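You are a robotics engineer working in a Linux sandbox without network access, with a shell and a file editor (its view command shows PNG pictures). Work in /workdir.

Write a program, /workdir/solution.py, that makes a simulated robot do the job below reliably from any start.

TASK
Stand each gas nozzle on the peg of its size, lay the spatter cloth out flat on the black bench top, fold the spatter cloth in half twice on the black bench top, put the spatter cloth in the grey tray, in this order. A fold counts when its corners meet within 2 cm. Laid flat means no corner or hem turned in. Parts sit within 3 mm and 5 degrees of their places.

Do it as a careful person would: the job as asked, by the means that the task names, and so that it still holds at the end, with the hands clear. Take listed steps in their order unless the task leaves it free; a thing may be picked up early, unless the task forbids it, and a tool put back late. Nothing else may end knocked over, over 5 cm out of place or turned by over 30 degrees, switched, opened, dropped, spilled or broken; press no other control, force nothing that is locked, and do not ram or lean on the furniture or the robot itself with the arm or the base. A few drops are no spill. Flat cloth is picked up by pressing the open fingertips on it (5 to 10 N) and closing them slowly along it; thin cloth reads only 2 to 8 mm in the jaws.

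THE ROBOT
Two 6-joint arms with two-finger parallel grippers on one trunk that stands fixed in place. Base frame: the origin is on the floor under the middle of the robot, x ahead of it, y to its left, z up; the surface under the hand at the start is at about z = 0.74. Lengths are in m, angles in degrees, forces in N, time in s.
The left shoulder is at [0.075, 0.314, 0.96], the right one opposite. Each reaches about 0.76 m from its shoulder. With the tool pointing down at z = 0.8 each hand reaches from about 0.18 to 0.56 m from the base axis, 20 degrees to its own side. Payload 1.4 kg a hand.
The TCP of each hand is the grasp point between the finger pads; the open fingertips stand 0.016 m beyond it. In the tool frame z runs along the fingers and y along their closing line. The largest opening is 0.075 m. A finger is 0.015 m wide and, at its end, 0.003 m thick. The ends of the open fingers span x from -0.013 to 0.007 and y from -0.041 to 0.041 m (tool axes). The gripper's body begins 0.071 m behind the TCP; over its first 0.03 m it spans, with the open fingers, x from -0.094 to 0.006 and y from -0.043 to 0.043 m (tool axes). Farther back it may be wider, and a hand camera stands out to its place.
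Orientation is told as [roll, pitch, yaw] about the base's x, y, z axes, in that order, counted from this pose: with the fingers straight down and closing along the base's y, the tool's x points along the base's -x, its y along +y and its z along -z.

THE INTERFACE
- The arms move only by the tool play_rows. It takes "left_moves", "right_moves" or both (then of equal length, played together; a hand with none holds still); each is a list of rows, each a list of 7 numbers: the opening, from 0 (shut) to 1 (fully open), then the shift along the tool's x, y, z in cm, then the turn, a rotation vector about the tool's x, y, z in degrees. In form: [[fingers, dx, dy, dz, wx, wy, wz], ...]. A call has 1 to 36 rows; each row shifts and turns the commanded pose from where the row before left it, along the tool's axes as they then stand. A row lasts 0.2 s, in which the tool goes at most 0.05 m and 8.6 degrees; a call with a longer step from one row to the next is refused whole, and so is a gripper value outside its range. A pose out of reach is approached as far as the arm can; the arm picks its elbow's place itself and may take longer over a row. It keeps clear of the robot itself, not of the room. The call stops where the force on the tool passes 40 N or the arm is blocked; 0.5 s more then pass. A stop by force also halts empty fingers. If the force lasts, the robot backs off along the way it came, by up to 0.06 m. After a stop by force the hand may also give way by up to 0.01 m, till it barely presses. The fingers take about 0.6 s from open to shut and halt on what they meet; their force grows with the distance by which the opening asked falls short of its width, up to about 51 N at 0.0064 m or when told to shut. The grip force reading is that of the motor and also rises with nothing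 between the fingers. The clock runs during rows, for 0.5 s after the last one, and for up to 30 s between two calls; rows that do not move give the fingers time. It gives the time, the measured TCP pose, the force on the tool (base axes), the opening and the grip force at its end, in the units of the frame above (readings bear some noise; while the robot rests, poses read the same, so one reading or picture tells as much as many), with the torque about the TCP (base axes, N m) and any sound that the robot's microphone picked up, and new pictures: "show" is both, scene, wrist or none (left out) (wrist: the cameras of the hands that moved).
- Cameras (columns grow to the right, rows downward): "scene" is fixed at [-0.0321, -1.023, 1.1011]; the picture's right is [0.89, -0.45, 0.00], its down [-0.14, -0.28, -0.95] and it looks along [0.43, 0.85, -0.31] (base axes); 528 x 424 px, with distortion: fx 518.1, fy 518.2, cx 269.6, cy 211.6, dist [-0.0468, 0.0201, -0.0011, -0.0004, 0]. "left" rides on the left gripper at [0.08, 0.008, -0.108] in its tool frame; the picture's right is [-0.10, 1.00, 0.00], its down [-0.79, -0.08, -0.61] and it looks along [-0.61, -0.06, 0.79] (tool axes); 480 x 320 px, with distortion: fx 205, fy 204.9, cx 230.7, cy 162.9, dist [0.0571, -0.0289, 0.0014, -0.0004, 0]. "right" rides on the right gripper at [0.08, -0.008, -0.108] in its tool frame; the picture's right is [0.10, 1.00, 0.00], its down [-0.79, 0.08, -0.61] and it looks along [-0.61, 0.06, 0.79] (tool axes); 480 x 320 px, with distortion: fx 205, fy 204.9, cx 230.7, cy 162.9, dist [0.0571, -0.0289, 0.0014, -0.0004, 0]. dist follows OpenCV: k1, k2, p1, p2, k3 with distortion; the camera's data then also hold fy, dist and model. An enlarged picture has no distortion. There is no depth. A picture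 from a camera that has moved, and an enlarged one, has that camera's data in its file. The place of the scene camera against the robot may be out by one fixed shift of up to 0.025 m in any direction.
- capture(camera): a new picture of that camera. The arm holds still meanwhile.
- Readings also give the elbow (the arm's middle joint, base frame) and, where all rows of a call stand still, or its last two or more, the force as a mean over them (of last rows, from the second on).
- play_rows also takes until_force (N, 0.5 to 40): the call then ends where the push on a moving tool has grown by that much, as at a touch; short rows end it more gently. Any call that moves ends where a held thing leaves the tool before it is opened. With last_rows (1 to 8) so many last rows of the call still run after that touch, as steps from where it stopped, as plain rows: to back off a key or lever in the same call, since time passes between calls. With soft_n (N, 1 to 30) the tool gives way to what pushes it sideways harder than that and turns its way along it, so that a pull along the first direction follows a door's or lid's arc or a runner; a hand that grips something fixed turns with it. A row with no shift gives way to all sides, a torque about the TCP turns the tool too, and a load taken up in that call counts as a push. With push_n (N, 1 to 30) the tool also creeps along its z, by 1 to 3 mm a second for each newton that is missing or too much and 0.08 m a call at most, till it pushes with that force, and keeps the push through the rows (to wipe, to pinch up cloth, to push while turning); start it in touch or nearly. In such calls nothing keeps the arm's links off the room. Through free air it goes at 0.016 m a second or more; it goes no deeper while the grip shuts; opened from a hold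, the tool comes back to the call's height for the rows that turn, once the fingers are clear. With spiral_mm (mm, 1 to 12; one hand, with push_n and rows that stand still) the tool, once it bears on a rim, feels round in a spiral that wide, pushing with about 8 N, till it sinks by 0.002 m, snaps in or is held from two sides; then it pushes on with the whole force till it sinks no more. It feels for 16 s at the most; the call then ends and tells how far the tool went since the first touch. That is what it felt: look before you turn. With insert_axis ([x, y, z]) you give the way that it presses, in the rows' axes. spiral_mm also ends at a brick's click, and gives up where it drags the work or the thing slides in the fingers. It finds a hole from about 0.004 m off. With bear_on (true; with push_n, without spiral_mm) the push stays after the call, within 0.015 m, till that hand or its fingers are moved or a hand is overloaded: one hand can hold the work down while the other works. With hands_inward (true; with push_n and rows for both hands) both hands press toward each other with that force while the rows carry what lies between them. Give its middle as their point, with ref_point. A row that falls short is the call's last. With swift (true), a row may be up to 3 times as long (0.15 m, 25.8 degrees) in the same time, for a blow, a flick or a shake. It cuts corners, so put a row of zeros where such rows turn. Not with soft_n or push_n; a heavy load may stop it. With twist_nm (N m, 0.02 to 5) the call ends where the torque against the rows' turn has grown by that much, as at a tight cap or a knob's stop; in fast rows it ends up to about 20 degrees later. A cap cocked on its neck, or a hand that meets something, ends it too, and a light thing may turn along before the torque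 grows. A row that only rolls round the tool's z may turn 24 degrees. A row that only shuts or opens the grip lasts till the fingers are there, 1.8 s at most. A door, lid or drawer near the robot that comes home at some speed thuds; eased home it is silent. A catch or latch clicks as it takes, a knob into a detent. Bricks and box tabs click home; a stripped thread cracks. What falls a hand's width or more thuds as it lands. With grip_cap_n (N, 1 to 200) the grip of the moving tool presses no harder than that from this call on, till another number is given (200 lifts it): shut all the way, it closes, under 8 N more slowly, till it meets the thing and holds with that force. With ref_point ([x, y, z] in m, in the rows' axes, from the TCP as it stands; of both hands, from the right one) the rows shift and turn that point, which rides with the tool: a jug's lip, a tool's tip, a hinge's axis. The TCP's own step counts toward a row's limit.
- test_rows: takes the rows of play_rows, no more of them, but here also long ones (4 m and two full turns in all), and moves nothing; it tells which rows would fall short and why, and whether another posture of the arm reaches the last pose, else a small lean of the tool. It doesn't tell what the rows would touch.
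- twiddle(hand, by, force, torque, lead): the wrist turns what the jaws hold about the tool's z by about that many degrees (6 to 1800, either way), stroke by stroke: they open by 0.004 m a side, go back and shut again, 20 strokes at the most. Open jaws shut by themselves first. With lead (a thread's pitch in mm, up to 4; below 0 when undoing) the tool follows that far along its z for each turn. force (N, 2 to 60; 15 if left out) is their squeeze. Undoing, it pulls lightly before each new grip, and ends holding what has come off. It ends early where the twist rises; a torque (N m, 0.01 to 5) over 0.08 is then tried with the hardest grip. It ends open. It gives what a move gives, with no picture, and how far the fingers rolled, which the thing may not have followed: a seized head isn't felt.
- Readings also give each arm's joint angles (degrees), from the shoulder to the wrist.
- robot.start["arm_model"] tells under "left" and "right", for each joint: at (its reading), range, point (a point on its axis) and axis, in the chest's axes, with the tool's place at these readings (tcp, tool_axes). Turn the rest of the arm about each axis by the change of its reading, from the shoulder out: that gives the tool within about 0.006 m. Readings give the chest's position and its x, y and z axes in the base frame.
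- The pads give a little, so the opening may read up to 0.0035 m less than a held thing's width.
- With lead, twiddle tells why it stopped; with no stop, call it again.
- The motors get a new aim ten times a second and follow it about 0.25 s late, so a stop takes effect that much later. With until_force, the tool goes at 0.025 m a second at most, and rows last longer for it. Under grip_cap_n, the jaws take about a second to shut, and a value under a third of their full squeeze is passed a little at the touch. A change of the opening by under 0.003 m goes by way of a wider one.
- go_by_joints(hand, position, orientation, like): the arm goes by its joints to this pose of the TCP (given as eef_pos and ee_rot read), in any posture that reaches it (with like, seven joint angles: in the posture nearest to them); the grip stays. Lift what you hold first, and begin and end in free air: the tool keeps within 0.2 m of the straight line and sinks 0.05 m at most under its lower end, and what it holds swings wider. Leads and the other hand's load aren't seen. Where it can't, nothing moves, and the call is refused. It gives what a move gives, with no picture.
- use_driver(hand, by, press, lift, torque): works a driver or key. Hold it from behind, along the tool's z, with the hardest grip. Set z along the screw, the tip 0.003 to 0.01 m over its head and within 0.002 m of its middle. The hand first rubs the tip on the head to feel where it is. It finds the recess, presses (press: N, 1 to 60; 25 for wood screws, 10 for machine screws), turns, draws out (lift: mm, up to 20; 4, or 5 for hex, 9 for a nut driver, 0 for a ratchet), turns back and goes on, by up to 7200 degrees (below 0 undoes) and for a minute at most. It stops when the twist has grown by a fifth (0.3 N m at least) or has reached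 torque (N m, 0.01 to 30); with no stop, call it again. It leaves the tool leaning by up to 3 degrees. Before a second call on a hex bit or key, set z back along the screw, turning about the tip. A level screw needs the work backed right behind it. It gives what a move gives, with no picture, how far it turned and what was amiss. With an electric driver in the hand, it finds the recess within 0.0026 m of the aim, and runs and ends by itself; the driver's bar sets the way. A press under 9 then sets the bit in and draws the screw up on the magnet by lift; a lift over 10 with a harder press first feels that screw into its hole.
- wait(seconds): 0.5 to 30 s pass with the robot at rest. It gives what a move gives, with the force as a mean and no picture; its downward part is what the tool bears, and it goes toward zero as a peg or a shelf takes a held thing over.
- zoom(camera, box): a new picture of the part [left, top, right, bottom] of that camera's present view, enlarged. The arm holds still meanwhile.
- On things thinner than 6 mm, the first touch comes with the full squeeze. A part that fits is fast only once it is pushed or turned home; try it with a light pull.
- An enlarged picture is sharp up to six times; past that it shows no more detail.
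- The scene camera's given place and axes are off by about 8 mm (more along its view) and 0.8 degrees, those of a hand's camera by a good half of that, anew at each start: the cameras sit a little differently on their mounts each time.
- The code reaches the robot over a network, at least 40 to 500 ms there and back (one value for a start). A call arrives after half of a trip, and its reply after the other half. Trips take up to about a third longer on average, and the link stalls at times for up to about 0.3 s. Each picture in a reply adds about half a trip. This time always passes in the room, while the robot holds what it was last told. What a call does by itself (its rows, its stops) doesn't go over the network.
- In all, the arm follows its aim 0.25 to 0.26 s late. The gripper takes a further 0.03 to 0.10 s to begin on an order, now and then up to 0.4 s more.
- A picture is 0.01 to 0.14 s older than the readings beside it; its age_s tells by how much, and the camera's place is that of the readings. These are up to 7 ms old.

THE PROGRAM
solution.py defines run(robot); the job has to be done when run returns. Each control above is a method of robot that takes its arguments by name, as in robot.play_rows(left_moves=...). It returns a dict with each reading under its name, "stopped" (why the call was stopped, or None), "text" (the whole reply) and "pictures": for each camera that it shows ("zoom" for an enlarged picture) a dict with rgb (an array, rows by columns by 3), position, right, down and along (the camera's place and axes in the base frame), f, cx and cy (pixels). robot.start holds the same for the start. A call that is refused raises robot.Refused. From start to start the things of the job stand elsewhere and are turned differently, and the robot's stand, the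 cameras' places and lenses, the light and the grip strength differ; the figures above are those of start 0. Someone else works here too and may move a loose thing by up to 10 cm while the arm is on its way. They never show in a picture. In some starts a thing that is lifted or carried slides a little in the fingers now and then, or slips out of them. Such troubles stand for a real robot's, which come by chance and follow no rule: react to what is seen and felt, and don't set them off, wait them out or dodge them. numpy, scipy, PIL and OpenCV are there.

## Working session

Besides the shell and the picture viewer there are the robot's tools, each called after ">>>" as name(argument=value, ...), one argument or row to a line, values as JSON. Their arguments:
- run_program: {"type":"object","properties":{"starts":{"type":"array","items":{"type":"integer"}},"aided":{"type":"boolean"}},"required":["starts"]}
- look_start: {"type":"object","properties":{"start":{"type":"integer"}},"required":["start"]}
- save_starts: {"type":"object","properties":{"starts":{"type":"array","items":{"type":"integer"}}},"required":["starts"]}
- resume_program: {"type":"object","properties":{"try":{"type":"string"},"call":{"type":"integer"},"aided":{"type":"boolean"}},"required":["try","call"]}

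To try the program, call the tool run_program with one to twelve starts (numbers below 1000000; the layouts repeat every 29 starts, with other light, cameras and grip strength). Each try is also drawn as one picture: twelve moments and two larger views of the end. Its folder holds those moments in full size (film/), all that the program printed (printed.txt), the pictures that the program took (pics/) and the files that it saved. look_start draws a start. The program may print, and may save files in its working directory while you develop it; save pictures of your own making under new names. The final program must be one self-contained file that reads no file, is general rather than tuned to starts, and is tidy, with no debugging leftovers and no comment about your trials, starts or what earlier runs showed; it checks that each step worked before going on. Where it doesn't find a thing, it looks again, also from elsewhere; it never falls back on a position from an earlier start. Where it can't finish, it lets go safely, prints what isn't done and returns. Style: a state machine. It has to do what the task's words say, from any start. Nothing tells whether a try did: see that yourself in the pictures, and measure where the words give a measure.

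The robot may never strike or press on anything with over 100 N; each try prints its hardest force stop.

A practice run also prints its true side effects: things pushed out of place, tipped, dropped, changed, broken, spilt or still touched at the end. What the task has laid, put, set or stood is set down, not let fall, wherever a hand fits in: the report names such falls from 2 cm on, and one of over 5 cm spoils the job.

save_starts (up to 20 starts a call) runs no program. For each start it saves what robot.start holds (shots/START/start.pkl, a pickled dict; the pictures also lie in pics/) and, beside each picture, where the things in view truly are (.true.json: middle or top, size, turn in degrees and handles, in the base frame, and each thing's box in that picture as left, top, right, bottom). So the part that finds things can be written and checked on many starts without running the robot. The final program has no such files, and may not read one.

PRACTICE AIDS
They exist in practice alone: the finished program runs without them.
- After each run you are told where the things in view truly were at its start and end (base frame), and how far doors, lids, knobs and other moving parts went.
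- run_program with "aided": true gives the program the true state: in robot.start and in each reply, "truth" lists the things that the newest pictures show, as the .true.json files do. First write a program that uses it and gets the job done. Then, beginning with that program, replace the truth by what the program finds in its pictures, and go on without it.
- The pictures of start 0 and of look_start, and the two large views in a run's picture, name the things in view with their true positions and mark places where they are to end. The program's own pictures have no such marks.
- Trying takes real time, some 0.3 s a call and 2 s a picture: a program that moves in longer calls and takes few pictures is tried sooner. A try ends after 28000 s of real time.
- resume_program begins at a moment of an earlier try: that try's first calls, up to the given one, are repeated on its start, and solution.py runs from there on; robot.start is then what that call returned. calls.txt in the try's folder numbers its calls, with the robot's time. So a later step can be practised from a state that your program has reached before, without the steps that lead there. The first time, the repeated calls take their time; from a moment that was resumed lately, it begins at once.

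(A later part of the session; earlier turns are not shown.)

```bash
cd /workdir; cat src/70_cloth.py
```

```text
# ---------------------------------------------------------------- working the cloth

class Pinch:
    """How a corner is taken: the jaws' opening and where they are set against its hems."""

    def __init__(self, along, inward, top=0.0015, within=0.05):
        self.opening, self.force = 0.045, 8.0
        self.along, self.inward, self.top, self.within = along, inward, top, within

    def goal(self, arm, corner):
        """Both fingertips on the cloth, closing along the first hem."""
        place = corner.inside(self.along, self.inward)
        return place, arm.tilted(place, wrapped(heading(corner.ways[0]) + 90, 180))

    def find(self, view, guess):
        return guess.on_outline(cloth_edges(view, BENCH + self.top), self.within)

    def holds(self, arm):
        return arm.width > 0.0009


class FlapPinch(Pinch):
    """For a corner that lies on top of other cloth."""

    def find(self, view, guess):
        return guess.on_cloth(view)


class HemPinch(Pinch):
    """For a corner that may be rolled in."""

    def find(self, view, guess):
        return super().find(view, guess) or guess


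class BlindPinch(Pinch):
    """For a place that is no true corner."""

    def find(self, view, guess):
        return guess


class EdgePinch:
    """One fingertip stands on the layers; the other pushes their edge toward it from the bench."""

    def __init__(self, opening, bite, rise, least):
        self.opening, self.bite, self.rise, self.least = opening, bite, rise, least
        self.top = max(0.002, rise / 2)

    def goal(self, edge, R):
        inward = edge.ways[1]
        slope = self.rise / self.opening * np.sign(R[:2, 1] @ inward)
        return edge.inside(0, self.bite - self.opening / 2), turn(rolling_axis(R) * slope) @ R

    def holds(self, arm):
        return arm.width > self.least


class Hold:
    """A long hem in both hands: their distance and how much sooner each lands."""

    def __init__(self, span, leads=(0.0, 0.0)):
        self.span, self.leads = span, leads


class ClothWork:
    """Lays the cloth flat, folds it and puts it in the tray."""

    HEM, FREE_CORNER = Pinch(0.033, 0.013), Pinch(0.033, 0.013, within=0.09)
    NEAR_HEM, FAR_HEM = HemPinch(0.033, 0.013), HemPinch(0.033, 0.04)
    FLAPS = [FlapPinch(0.031, inward, top=0.003) for inward in (0.0125, 0.038, 0.0125, 0.011)]
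    TIP, BESIDE = BlindPinch(0.035, 0.0), BlindPinch(0.085, 0.035)
    END = EdgePinch(0.055, 0.044, 0.0025, 0.0009)

    def __init__(self, left, right, room):
        self.left, self.right, self.room = left, right, room
        self.arms = (left, right)
        self.hands = Hands(left, right)
        self.near = max(0.225, room.strip.point(-PLATE[0] / 2)[0] + 0.003)
        self.middle = room.strip.p[1] - 0.275
        self.passes = []  # which hems have been laid so far
        self.wiped, self.freed = [], []  # the corners so treated since the last pass
        self.misses = 0  # pinches of the folded cloth that left a layer behind
        self.seek_flaps = True
        self.leads = {left: 0.002, right: 0.002}  # of the pinch for the first fold past a side's middle

    # ---- looking

    def other(self, arm):
        return self.left if arm is self.right else self.right

    def look(self, arm, around=None, margin=0.0):
        view = arm.look(around, margin)
        view.hide(self.room.strip.space())
        for body in self.other(arm).bodies():
            view.hide(body)
        return view

    def find_tray(self):
        for x, y, yaw in ((0.08, -0.28, -80), (0.0, -0.42, 0), (0.1, -0.1, -80), (0.15, -0.5, -20)):
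            view = self.right.look_from([self.near + x, self.middle + y, 1.01], yaw, 0.0)
            self.room.add(view)
            tray = Tray(view)
            if tray.found:
                self.room.tray = tray
                return
        raise Trouble('the tray is not to be seen')

    def outline_from(self, arm, lie, size, z=BENCH + 0.002):
        """The outline of cloth of about this size and lie, from as many places as it takes to see it whole."""
        self.other(arm).park()
        views, places = [], round_the_corners(rectangle(*lie, *size), 0.025) if lie else None
        for attempt in range(4):
            if places is None:
                arm.reach_out([self.near + 0.05 * attempt, max(self.middle + 0.04, -0.06), 0.99],
                              -20 * attempt, 0.0)
            else:
                arm.travel(*arm.vantage(places, self.near + 0.28), grip=0.0)
            views.append(self.look(arm))
            self.room.add(views[-1])
            outline = Outline(views[-1:], z)
            if outline.found and outline.whole:
                return outline
            outline = Outline(views, z)
            if outline.found and outline.whole and attempt:
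                break
            if outline.found:
                places = round_the_corners(outline.polygon(), 0.02 + 0.015 * attempt)
        if not outline.found:
            raise Trouble('the cloth is not to be seen')
        return outline

    def overview(self, lie=None):
        """The outline of the open or once folded cloth."""
        return self.outline_from(self.left, lie, (LONG, SHORT / 2))

    def find_corner(self, arm, guess, pinch):
        """The corner as seen from where the hand is, else from the sides."""
        for yaw in (None, -70 * arm.side, 0, 70 * arm.side):
            if yaw is None and not clear_of_stand(arm.camera(), guess.p - [0.02, 0]):
                continue
            if yaw is not None:
                place = [max(guess.p[0], 0.27), guess.p[1] + 0.02 * np.sign(yaw)]
                arm.travel(*arm.stretched(place, 0.11, pointing(yaw)), height=0.86)
            corner = pinch.find(self.look(arm, [at(guess.p, BENCH)], pinch.within + 0.04), guess)
            if corner is not None:
                return corner
        raise Trouble('a corner of the cloth is not where it was')

    # ---- taking hold

    def clear_of_things(self, arm, corner, pinch):
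        """The corner, moved along its hem till the fingers there stay off the tray and the strip."""
        clearance, body = self.room.clearances(), gripper_points(pinch.opening)

        def room(moved):
            place, R = pinch.goal(arm, moved)
            points = body @ R.T + tips_at(place, 0.0, R)[0]
            return min(clearance(points[points[:, 2] < BENCH + TRAY_HEIGHT + 0.005]).min(), 0.01)

        options = [Corner(corner.inside(shift, 0), corner.ways) for shift in np.arange(0, 0.085, 0.01)]
        return max(options, key=room)

    def take(self, corners, pinch):
        """Pinches the cloth at a corner for each arm named; gives the corners as they were taken."""
        corners, taken = dict(corners), {}
        todo = list(corners)
        for attempt in range(3):
            hands = Hands(*todo)
            hands.hover([pinch.goal(arm, corners[arm]) for arm in todo], 0.075, pinch.opening)
            for arm in todo:
                corners[arm] = self.find_corner(arm, corners[arm], pinch)
                taken[arm] = self.clear_of_things(arm, corners[arm], pinch)
            hands.pinch([pinch.goal(arm, taken[arm]) for arm in todo], pinch.opening,
                        pinch.force + attempt, pinch.top)
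            todo = [arm for arm in todo if not pinch.holds(arm)]
            if not todo:
                return taken
            Hands(*todo).let_go(pinch.opening, 0.04)
        raise Trouble('the fingers get no hold on the cloth')

    def carry(self, hands, legs, step=0.025):
        hands.go(legs, 0.0, step)
        if min(arm.width for arm in hands.arms) < 0.0004:
            raise Trouble('the cloth has slipped out')

    def put_down(self):
        """Lays whatever cloth the hands hold on the bench and takes them off it."""
        clearance = self.room.clearances()
        holding = [arm for arm in self.arms if arm.grip == 0 and arm.width > 0.0004]
        if holding:
            tips = [arm.tips() for arm in holding]
            back = np.clip(min(tip[0] for tip in tips) - self.near, 0, tips[0][2] - BENCH)
            places = [tip[:2] - [back, 0] for tip in tips]
            Hands(*holding).follow([[
                tips_at(place, 0.012 if clearance([place])[0] > 0.03 else 0.045, arm.pose()[1])
                for arm, place in zip(holding, places)]], 0.0, 0.015)
            Hands(*holding).let_go()
        for arm in self.arms:
            if arm.tips()[2] < BENCH + 0.06:
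                Hands(arm).rise(0.08, arm.grip)

    def abreast(self, places, height, axes):
        """Poses with the fingertips over two places, both tilted forward as far as reach asks."""
        for tilt in range(0, 91, 5):
            forward = turn([0, -np.radians(tilt), 0])
            poses = [tips_at(place, height, forward @ R) for place, R in zip(places, axes)]
            if all(arm.reaches(*pose) for arm, pose in zip(self.arms, poses)):
                return poses
        raise Trouble('the hands do not reach far enough')

    # ---- laying flat

    def choose_place(self):
        """Picks the place for the flat cloth that leaves the most room round it."""
        clearance = self.room.clearances()

        def worth(y):
            sides = round_trip(rectangle((self.near + SHORT / 2 - 0.015, y), 0, SHORT - 0.03, LONG))
            return min(clearance(sides).min(), 0.04) - 0.05 * abs(y)

        self.middle = max(self.room.strip.p[1] - np.arange(0.24, 0.34, 0.004), key=worth)

    def take_flap(self, arm, flap, other, free):
        """Pinches the flap, and tugs at it while the other hand watches that the free corner stays."""
        outward = unit(free.p - flap.p)
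        other.reach_out([max(free.p[0], 0.26), free.p[1] + 0.07 * other.side, 0.9], 0, 0.6)

        def extent():
            return (cloth_edges(self.look(other)) @ outward).max(initial=-1.0)

        for pinch in self.FLAPS:
            flap = self.take({arm: flap}, pinch)[arm]
            place, R, before = arm.tips()[:2], arm.pose()[1], extent()
            self.carry(Hands(arm), [[tips_at(place, 0.03, R)], [tips_at(place - outward * 0.03, 0.05, R)]], 0.015)
            if before - extent() < 0.012:
                return
            self.carry(Hands(arm), [[tips_at(place, height, R)] for height in (0.03, 0.012)], 0.015)
            Hands(arm).let_go(pinch.opening, 0.06)
        raise Trouble('the flap does not come up by itself')

    def take_turned_hem(self, free, flap):
        """Takes the free corner and the flap that the other end of its long hem forms."""
        first, second = self.arms if flap.p[1] > free.p[1] else self.arms[::-1]
        self.take_flap(first, Corner(flap.p, flap.ways[::-1]), second, free)
        R = first.pose()[1]
        aside = first.stretched(free.inside(0.32, 0.08), 0.12, pointing(heading(rolling_axis(R)) / 2))
        self.carry(Hands(first), [[aside]], 0.02)
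        taken = self.take({second: free}, self.FREE_CORNER)[second]
        Hands(second).rise(0.1, 0.0)
        short = max(0.0, (taken.p - free.p) @ free.ways[0] - 0.005)
        return Hold(0.36 - short, [self.TURNED * (arm is first) for arm in self.arms])

    def take_hem(self, ends, pinch):
        self.take(zip(self.arms, ends), pinch)
        span = min(0.372, length(self.left.tips() - self.right.tips()) + 0.005)
        return Hold(span)

    def widest_tips(self, outline):
        """Two tips of the outline, far apart and in reach, each with its way inward."""
        pairs = [sorted(pair, key=lambda end: -end.p[1]) for pair in outline.vertex_pairs(0.13, LONG)]
        if not pairs:
            raise Trouble('the cloth lies in a heap')
        ends = max(pairs, key=lambda pair: pair[0].p[1] - pair[1].p[1] - 0.3 * max(end.p[0] for end in pair))
        return [Corner(end.p, [unit(outline.hull.mean(0) - end.p), end.ways[1]]) for end in ends]

    TURNED = 0.04  # the lead of a hand that holds its corner turned over
    # ways of a held hem in stages: ahead of the near hem's place, height, and backward tilt
    DRAPE = [[(0.12, 0.2, 0)], [(0.22, 0.34, 0), (0.35, 0.34, 0), (0.35, 0.31, 0)],
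             [(0.26, 0.265, 0), (0.17, 0.2, 20), (0.09, 0.115, 25), (-0.005, 0.035, 8)], [(0.013, 0.009, 0)]]
    NEAR_LIFT = [[(0.04, 0.11, 0)], [(-0.005, 0.035, 0)], [(0.013, 0.009, 0)]]
    FAR_LIFT = [[(0.33, 0.08, 0)], [(0.305, 0.049, 0)], [(0.285, 0.009, 0)]]
    FREEING = [(0.0, 0.05), (0.005, 0.1), (0.025, 0.075), (0.045, 0.042), (0.07, 0.009)]  # inward, height

    def held_out(self, path, hold):
        """Legs that hold a long hem out across the cloth's place; the tilt lines the pinch up with the cloth."""
        return [self.abreast([(self.near + x + lead * (height < 0.2), self.middle + arm.side * hold.span / 2)
                              for arm, lead in zip(self.arms, hold.leads)],
                             height, [pointing(0, 0 if lead else -back) for lead in hold.leads])
                for x, height, back in path]

    def lay(self, way, hold):
        """Takes the held hem along its way, no wider than the cloth allows, and lets go.

        The hands land moving inward, so that the corners beyond the fingers trail outward.
        """
        self.wiped, self.freed = [], []
        self.hands.follow(self.held_out(way[0], hold), 0.0)
        allowed = length(self.left.tips() - self.right.tips())
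        if allowed < hold.span - 0.02:
            hold.span = allowed - 0.01
        for stage in way[1:-1]:
            self.carry(self.hands, self.held_out(stage, hold), 0.023)
        hold.span -= 0.02
        self.carry(self.hands, self.held_out(way[-1], hold), 0.01)
        self.hands.let_go(0.045, 0.07)

    def smooth(self, out, beyond):
        """Presses on both corners of the hem just laid and draws them outward and apart."""
        corners = []
        for arm in self.arms:
            guess = Corner(arm.tips()[:2] + [out * beyond, 0.025 * arm.side],
                           [np.array([0.0, -arm.side]), np.array([-out, 0.0])])
            corners.append(self.find_corner(arm, guess, self.NEAR_HEM))
        starts = [corner.inside(0.013, 0.016) for corner in corners]
        pull = np.clip((LONG - length(corners[0].p - corners[1].p)) / 2, 0, 0.04) + 0.01
        ends = [start + unit(starts[0] - starts[1]) * pull * arm.side + [out * 0.012, 0]
                for arm, start in zip(self.arms, starts)]
        axes = [arm.tilted(end, 0) if out > 0 else pointing(0, least_tilt(end, 0))
                for arm, end in zip(self.arms, ends)]
        self.hands.slide([[(start + (end - start) * share, R) for start, end, R in zip(starts, ends, axes)]
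                          for share in (0.0, 0.5, 1.0)], 0.0015, 3.0)

    def spread_out(self, outline, open_side=None):
        """Hangs the cloth by a long hem and lays it down toward the robot.

        Of a folded cloth, the hem on its open side is taken; else a hem that faces the robot.
        """
        self.choose_place()
        self.passes.append('spread')
        facing = np.array([-1.0, 0.0]) if open_side is None else open_side
< truncated lines 324-413 >
...r (self.passes[-1:] == ['near'] and (far or not near))

    # ---- the first fold

    RIDGE = 0.045  # the jaws' opening for a pinch in the middle of a side
    LAYING = [(0.12, 0.99), (0.32, 0.88), (0.56, 0.65), (0.8, 0.28), (1.0, 0.0)]

    @staticmethod
    def middle_of(first, second, side):
        """The middle of the edge between two corners; the cloth lies on this side of it."""
        way = unit(second.p - first.p)
        return Corner((first.p + second.p) / 2, [way, across(way) * side])

    @staticmethod
    def onto_edge(edge, edges):
        along, inward = ((edges - edge.p) @ np.array(edge.ways).T).T
        inward = inward[(np.abs(along) < 0.015) & (np.abs(inward) < 0.05)]
        if len(inward) == 0:
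            raise Trouble('an edge of the cloth is not where it was')
        return Corner(edge.inside(0, np.median(inward)), edge.ways)

    def measure_sides(self, corners):
        """The two corners and the middle of each hand's side, as that hand sees them."""
        sides = {self.left: (corners[0], corners[3]), self.right: (corners[1], corners[2])}
        middles = [self.middle_of(*ends, -arm.side) for arm, ends in sides.items()]
        self.hands.hover([(edge.inside(0, 0.02), arm.tilted(edge.p, heading(edge.ways[1])))
                          for arm, edge in zip(self.arms, middles)], 0.078, self.RIDGE)
        for k, (arm, ends) in enumerate(sides.items()):
            edges = cloth_edges(self.look(arm), BENCH + 0.0015)
            sides[arm] = [end.on_outline(edges, 0.05, (0.012, 0.07)) or end for end in ends]
            middles[k] = self.onto_edge(self.middle_of(*sides[arm], -arm.side), edges)
        return sides, middles

    def imbalance(self, arm, ends):
        """How much longer the near half of the held side is than the far half, or None."""
        edges, tips = cloth_edges(self.look(arm), BENCH + 0.0015), arm.tips()[:2]
        guesses = [Corner(end.p + unit(tips - end.p) * self.RIDGE, end.ways) for end in ends]
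        near, far = (guess.on_outline(edges, 0.05, (0.008, 0.05)) for guess in guesses)
        if near is None or far is None:
            return None
        return length(near.p - tips) - length(far.p - tips)

    def take_middles(self, corners):
        """Pinches up a ridge at the middle of each short side; gives the places."""
        sides, middles = self.measure_sides(corners)
        places = [edge.inside(self.leads[arm], 0.02) for arm, edge in zip(self.arms, middles)]
        goals = {arm: (place, arm.tilted(place, heading(edge.ways[1])))
                 for arm, place, edge in zip(self.arms, places, middles)}
        todo = list(self.arms)
        for attempt in range(3):
            Hands(*todo).hover([goals[arm] for arm in todo], 0.06, self.RIDGE)
            Hands(*todo).pinch([goals[arm] for arm in todo], self.RIDGE, 8.0 + attempt, 0.0015)
            todo = [arm for arm in todo if not self.HEM.holds(arm)]
            if not todo:
                break
            Hands(*todo).let_go(self.RIDGE, 0.04)
        self.carry(self.hands, [[tips_at(place, 0.06, R) for place, R in goals.values()]], 0.015)
        imbalances = [self.imbalance(arm, sides[arm]) or 0.0 for arm in self.arms]
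        if np.abs(imbalances).max() > 0.024:
            for arm, imbalance in zip(self.arms, imbalances):
                self.leads[arm] -= 0.18 * imbalance
            raise Trouble('the cloth is not held at its middle')
        return places

    def fold_first(self, corners):
        """Lifts the cloth by the middles of its short sides and lays it down toward the robot.

        The hands come down along an arc, so that both halves trail behind the crease.
        """
        self.passes = ['spread']
        places = self.take_middles(corners)
        end = np.array([max(0.28, self.near), self.middle])
        span = length(self.left.tips()[:2] - self.right.tips()[:2]) + 0.004
        hang = (SHORT - self.RIDGE) / 2 + 0.002
        axes = [pointing(heading(places[1] - places[0]) + half) for half in (0, 180)]
        self.carry(self.hands, [self.abreast(places, height, axes) for height in (0.09, hang + 0.05)], 0.02)

        def leg(share, height):
            tilt = turn([0, -np.radians(25 * max(share, 0)), 0])
            return self.abreast([end + [(hang + 0.09) * (1 - share), arm.side * span / 2]
                                 for arm in self.arms], height,
                                [tilt @ pointing(-90 * arm.side) for arm in self.arms])

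        run_up = min(0.12, (self.near - 0.225) * 2.5)
        self.carry(self.hands, [leg(-run_up, hang + 0.05), leg(0.0, hang + 0.03)], 0.02)
        self.carry(self.hands, [leg(share, 0.012 + (hang - 0.012) * rise)
                                for share, rise in self.LAYING], 0.015)
        self.hands.let_go(0.025)

    @staticmethod
    def is_halved(corners, slack=1.0):
        """Whether the outline, seen along the crease, is that of the cloth with its corners met."""
        near, crease, far, hems = (side_lengths(corners) - [SHORT / 2, LONG] * 2) / slack
        return (max(abs(near), abs(far)) < 0.017 and abs(near + far) < 0.022
                and abs(crease) < 0.025 and -0.02 < hems < 0.035)

    # ---- turning on the bench

    def slide_round(self, start, ends, size, fingers, top):
        """Slides the folded cloth from a (middle, yaw) to the best of the (cost, middle, yaw)."""
        clearance = self.room.clearances()

        def room(middle, yaw):
            sides = round_trip(rectangle(middle, yaw, *size))
            return min(clearance(sides).min(), sides[:, 0].min() - self.near + 0.035, 0.02)

        _, *end = max(ends, key=lambda option: room(*option[1:]) - option[0])
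        offsets = np.mgrid[-4:5, -4:9].reshape(2, -1).T * 0.01
        legs = []
        for share in np.linspace(0, 1, 7):
            middle, yaw = (first + (last - first) * share for first, last in zip(start, end))
            if 0 < share < 1:
                middle = middle + max(offsets, key=lambda o: room(middle + o, yaw) - 0.3 * length(o))
            goals = [fingers(arm, middle, yaw, share) for arm in self.arms]
            legs.append([(place, arm.stretched(place, 0.0, R)[1])
                         for arm, (place, R) in zip(self.arms, goals)])
        self.hands.slide(legs, top)
        return end

    def turn_lengthways(self, corners):
        """Turns the once folded cloth till its long side points ahead."""
        def fingers(arm, middle, yaw, share):
            place = middle - direction(yaw) * 0.125 * arm.side
            return place, arm.leaning(at(place, 0), pointing(yaw + 45 - 45 * arm.side), 20 * share)

        ends = [(1e-4 * abs(yaw + 10) + 0.05 * abs(y),
                 np.array([self.near + np.sin(np.radians(-yaw)) * SHORT / 4 + direction(yaw)[0] * LONG / 2, y]), yaw)
                for y in self.middle + np.arange(-0.2, 0.15, 0.01) for yaw in range(-35, 1, 5)]
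        return self.slide_round(middle_and_yaw(corners), ends, (LONG, SHORT / 2), fingers, 0.003)

    def turn_to_tray(self, corners):
        """Turns the twice folded cloth till its last crease faces the tray."""
        def fingers(arm, middle, yaw, share):
            return middle + direction(yaw + 40) * 0.085 * arm.side, pointing(np.clip(yaw - 50, -50, 55))

        tray = self.room.tray
        ends = [(4e-4 * abs(off) + 0.1 * (far - 0.3) + 0.1 * abs(aside),
                 tray.p + direction(tray.yaw + 90 + off) * far + [aside, 0], tray.yaw + 90 + off)
                for off in range(-20, 21, 5) for far in (0.3, 0.32) for aside in (-0.03, 0, 0.03)]
        return self.slide_round(middle_and_yaw(corners), ends, (LONG / 2, SHORT / 2), fingers, 0.005)

    # ---- the second fold

    INSET = 0.02  # of the fingers from the long sides
    DRAW = 0.9
    OVER = np.array([-0.008, 0.002])

    def facing(self, places, height, way):
        """Poses of both hands that face each other and close along the way."""
        return [tips_at(place, height, pointing(heading(way) - 90 * arm.side, 28))
                for arm, place in zip(self.arms, places)]

    def take_end(self, corners, way, pinch):
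        """Pinches all layers at the near end; gives the corners as they lay."""
        ends = list(corners[:2])
        axes = [R for _, R in self.facing([end.p for end in ends], 0.0, way)]

        def goals():
            return [pinch.goal(Corner(end.p - across(way) * arm.side * self.INSET, [across(way), way]), R)
                    for arm, end, R in zip(self.arms, ends, axes)]

        self.hands.hover(goals(), 0.06, pinch.opening)
        for k, arm in enumerate(self.arms):
            edges = cloth_edges(self.look(arm, [at(ends[k].p, BENCH)], 0.07), BENCH + pinch.top * 1.5)
            ends[k] = ends[k].on_outline(edges, 0.05) or ends[k]
        self.hands.pinch(goals(), pinch.opening, 9.0, pinch.top, [way * self.DRAW] * 2, pinch.rise)
        return ends

    def find_far_end(self, guesses, within):
        """The far corners, each as its own hand sees it, else as the other hand does."""
        edges = [cloth_edges(self.look(arm)) for arm in self.arms]
        return [guess.on_outline(edges[k], within, (0.01, 0.06))
                or guess.on_outline(edges[1 - k], within, (0.01, 0.06))
                for k, guess in enumerate(guesses)]

    def fold_second(self, corners):
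        """Carries the near end over onto the far end, which the lift first draws into reach."""
        way = unit(corners[0].ways[1] + corners[1].ways[1])
        ends = self.take_end(corners, way, self.END)
        tips = np.array([arm.tips()[:2] for arm in self.arms])
        holds = np.array([[(end.p - place) @ way, (place - ends[0].p) @ across(way)]
                          for place, end in zip(tips, ends)]) + self.OVER
        base = tips - way * max(0.0, tips[:, 0].min() - 0.265) / way[0]
        self.carry(self.hands, [self.facing(tips, 0.05, way)], 0.015)
        self.carry(self.hands, [self.facing(base + way * ahead, height, way) for ahead, height in
                                ((0.0, 0.1), (0.0, 0.25), (0.01, 0.17), (0.06, 0.12))], 0.02)
        far = [Corner(place + way * 0.24 + across(way) * arm.side * 0.025,
                      [-across(way) * arm.side, -way]) for arm, place in zip(self.arms, base)]
        for within, path in ((0.1, ((0.08, 0.08), (0.035, 0.045))), (0.03, ((0.012, 0.022), (0.0, 0.018)))):
            found = self.find_far_end(far, within)
            if found[0] is None and within > 0.05:
                raise Trouble('the far end of the cloth is not to be seen')
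            far[0] = found[0] or far[0]
            if None not in found and abs(length(found[0].p - found[1].p) - SHORT / 2) < 0.03:
                way = -across(unit(found[0].p - found[1].p))
            far[1] = Corner(far[0].p - across(way) * SHORT / 2, far[1].ways)
            goals = far[0].p + holds @ np.array([way, across(way)])
            self.carry(self.hands, [self.facing(goals - way * short, height, way) for short, height in path],
                       0.015)
        self.hands.follow([self.facing(goals, 0.016, way)], 0.0, 0.01)
        self.shed(goals, way)
        return far[0].p - way * LONG / 4 - across(way) * SHORT / 4, heading(way)

    def shed(self, places, way):
        """Opens the jaws and draws them forward off the end, which lays it out."""
        self.hands.play(self.hands.grips([0.1, 0.2, 0.3, 0.3]))
        self.hands.go([self.facing(places + way * ahead, up, way)
                       for ahead, up in ((0.025, 0.016), (0.05, 0.02), (0.07, 0.05), (0.05, 0.11))], 0.3, 0.01)

    def wipe(self, corners):
        """Holds the cloth down where its creases meet and strokes the layers out to their corners."""
        hub, way = corners[1].p, unit(corners[3].p - corners[0].p + corners[2].p - corners[1].p)
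        slant, far = unit(corners[3].p - hub), length(corners[3].p - hub)
        axes = [R for _, R in self.facing([hub, hub], 0.0, direction(min(heading(way), 0)))]
        path = [(place, self.left.stretched(place, 0.0, axes[0])[1])
                for place in hub + np.linspace(0.16, far + 0.005, 5)[:, None] * slant]
        self.stroke(self.left, path, (hub + slant * 0.04, axes[1]), 0.005, 2)

    # ---- into the tray

    def packet(self, lie):
        """The outline of the twice folded cloth."""
        return self.outline_from(self.right, lie, (LONG / 2, SHORT / 2), BENCH + 0.005)

    @staticmethod
    def is_quartered(corners, slack=1.0):
        lengths = side_lengths(corners) - [SHORT / 2 + 0.005, LONG / 2 + 0.008] * 2
        return np.abs(lengths).max() < 0.025 * slack

    def faces_tray(self, corners):
        middle, yaw = middle_and_yaw(corners)
        tray = self.room.tray
        return abs(yaw - 90 - tray.yaw) < 32 and abs((middle - tray.p) @ across(tray.way)) < 0.08

    def is_in_tray(self):
        """Whether the whole outline of the cloth is seen inside the tray's rim."""
        tray = self.room.tray
        self.right.reach_out(at(tray.p - [0.08, 0], 0.98), 0, 0.0)
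        outline = Outline([self.look(self.right)], BENCH + 0.015)
        if not outline.found:
            raise Trouble('the cloth is not to be seen')
        extent = np.abs((outline.hull - tray.p) @ np.array([tray.way, across(tray.way)]).T).max()
        return extent < TRAY_SIDE / 2 + 0.012

    def put_in_tray(self, corners):
        """Draws the folded cloth by the middle of its last crease low over the tray's rim."""
        arm, tray = self.right, self.room.tray
        pinch = EdgePinch(0.058, 0.042, 0.006 + 0.002 * self.misses, 0.008)
        hands, edge = Hands(arm), self.middle_of(corners[0], corners[1], 1)
        edge.p = edge.inside((0.0, -0.02, 0.02)[self.misses % 3], 0)
        if self.room.clearances()([edge.inside(0, -0.02)])[0] < 0.015:
            raise Trouble('the folded cloth lies too near the tray')
        R = arm.tilted(edge.p, heading(edge.ways[0]))
        hands.hover([pinch.goal(edge, R)], 0.075, pinch.opening)
        edge = self.onto_edge(edge, cloth_edges(self.look(arm, [at(edge.p, BENCH)], 0.07), BENCH + 0.008))
        hands.pinch([pinch.goal(edge, R)], pinch.opening, 10.0 + 3 * min(self.misses, 2), pinch.top,
                    [edge.ways[1] * self.DRAW], pinch.rise)
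        if not pinch.holds(arm):
            hands.let_go(pinch.opening)
            self.misses += 1
            raise Trouble('the fingers do not hold all layers of the cloth')
        start, end = arm.tips()[:2], tray.p + tray.way * 0.09
        yaws = heading(edge.ways[0]), tray.yaw
        legs = [[arm.stretched(start + (end - start) * share, height,
                               pointing(np.interp(share, (0, 1), yaws)))]
                for share, height in ((0.0, 0.03), (0.05, 0.07), (0.2, 0.08), (0.8, 0.08), (1.0, 0.05),
                                      (1.0, 0.022))]
        self.carry(hands, legs[:5], 0.02)
        self.carry(hands, legs[5:], 0.015)
        hands.let_go(0.026, 0.14)
```

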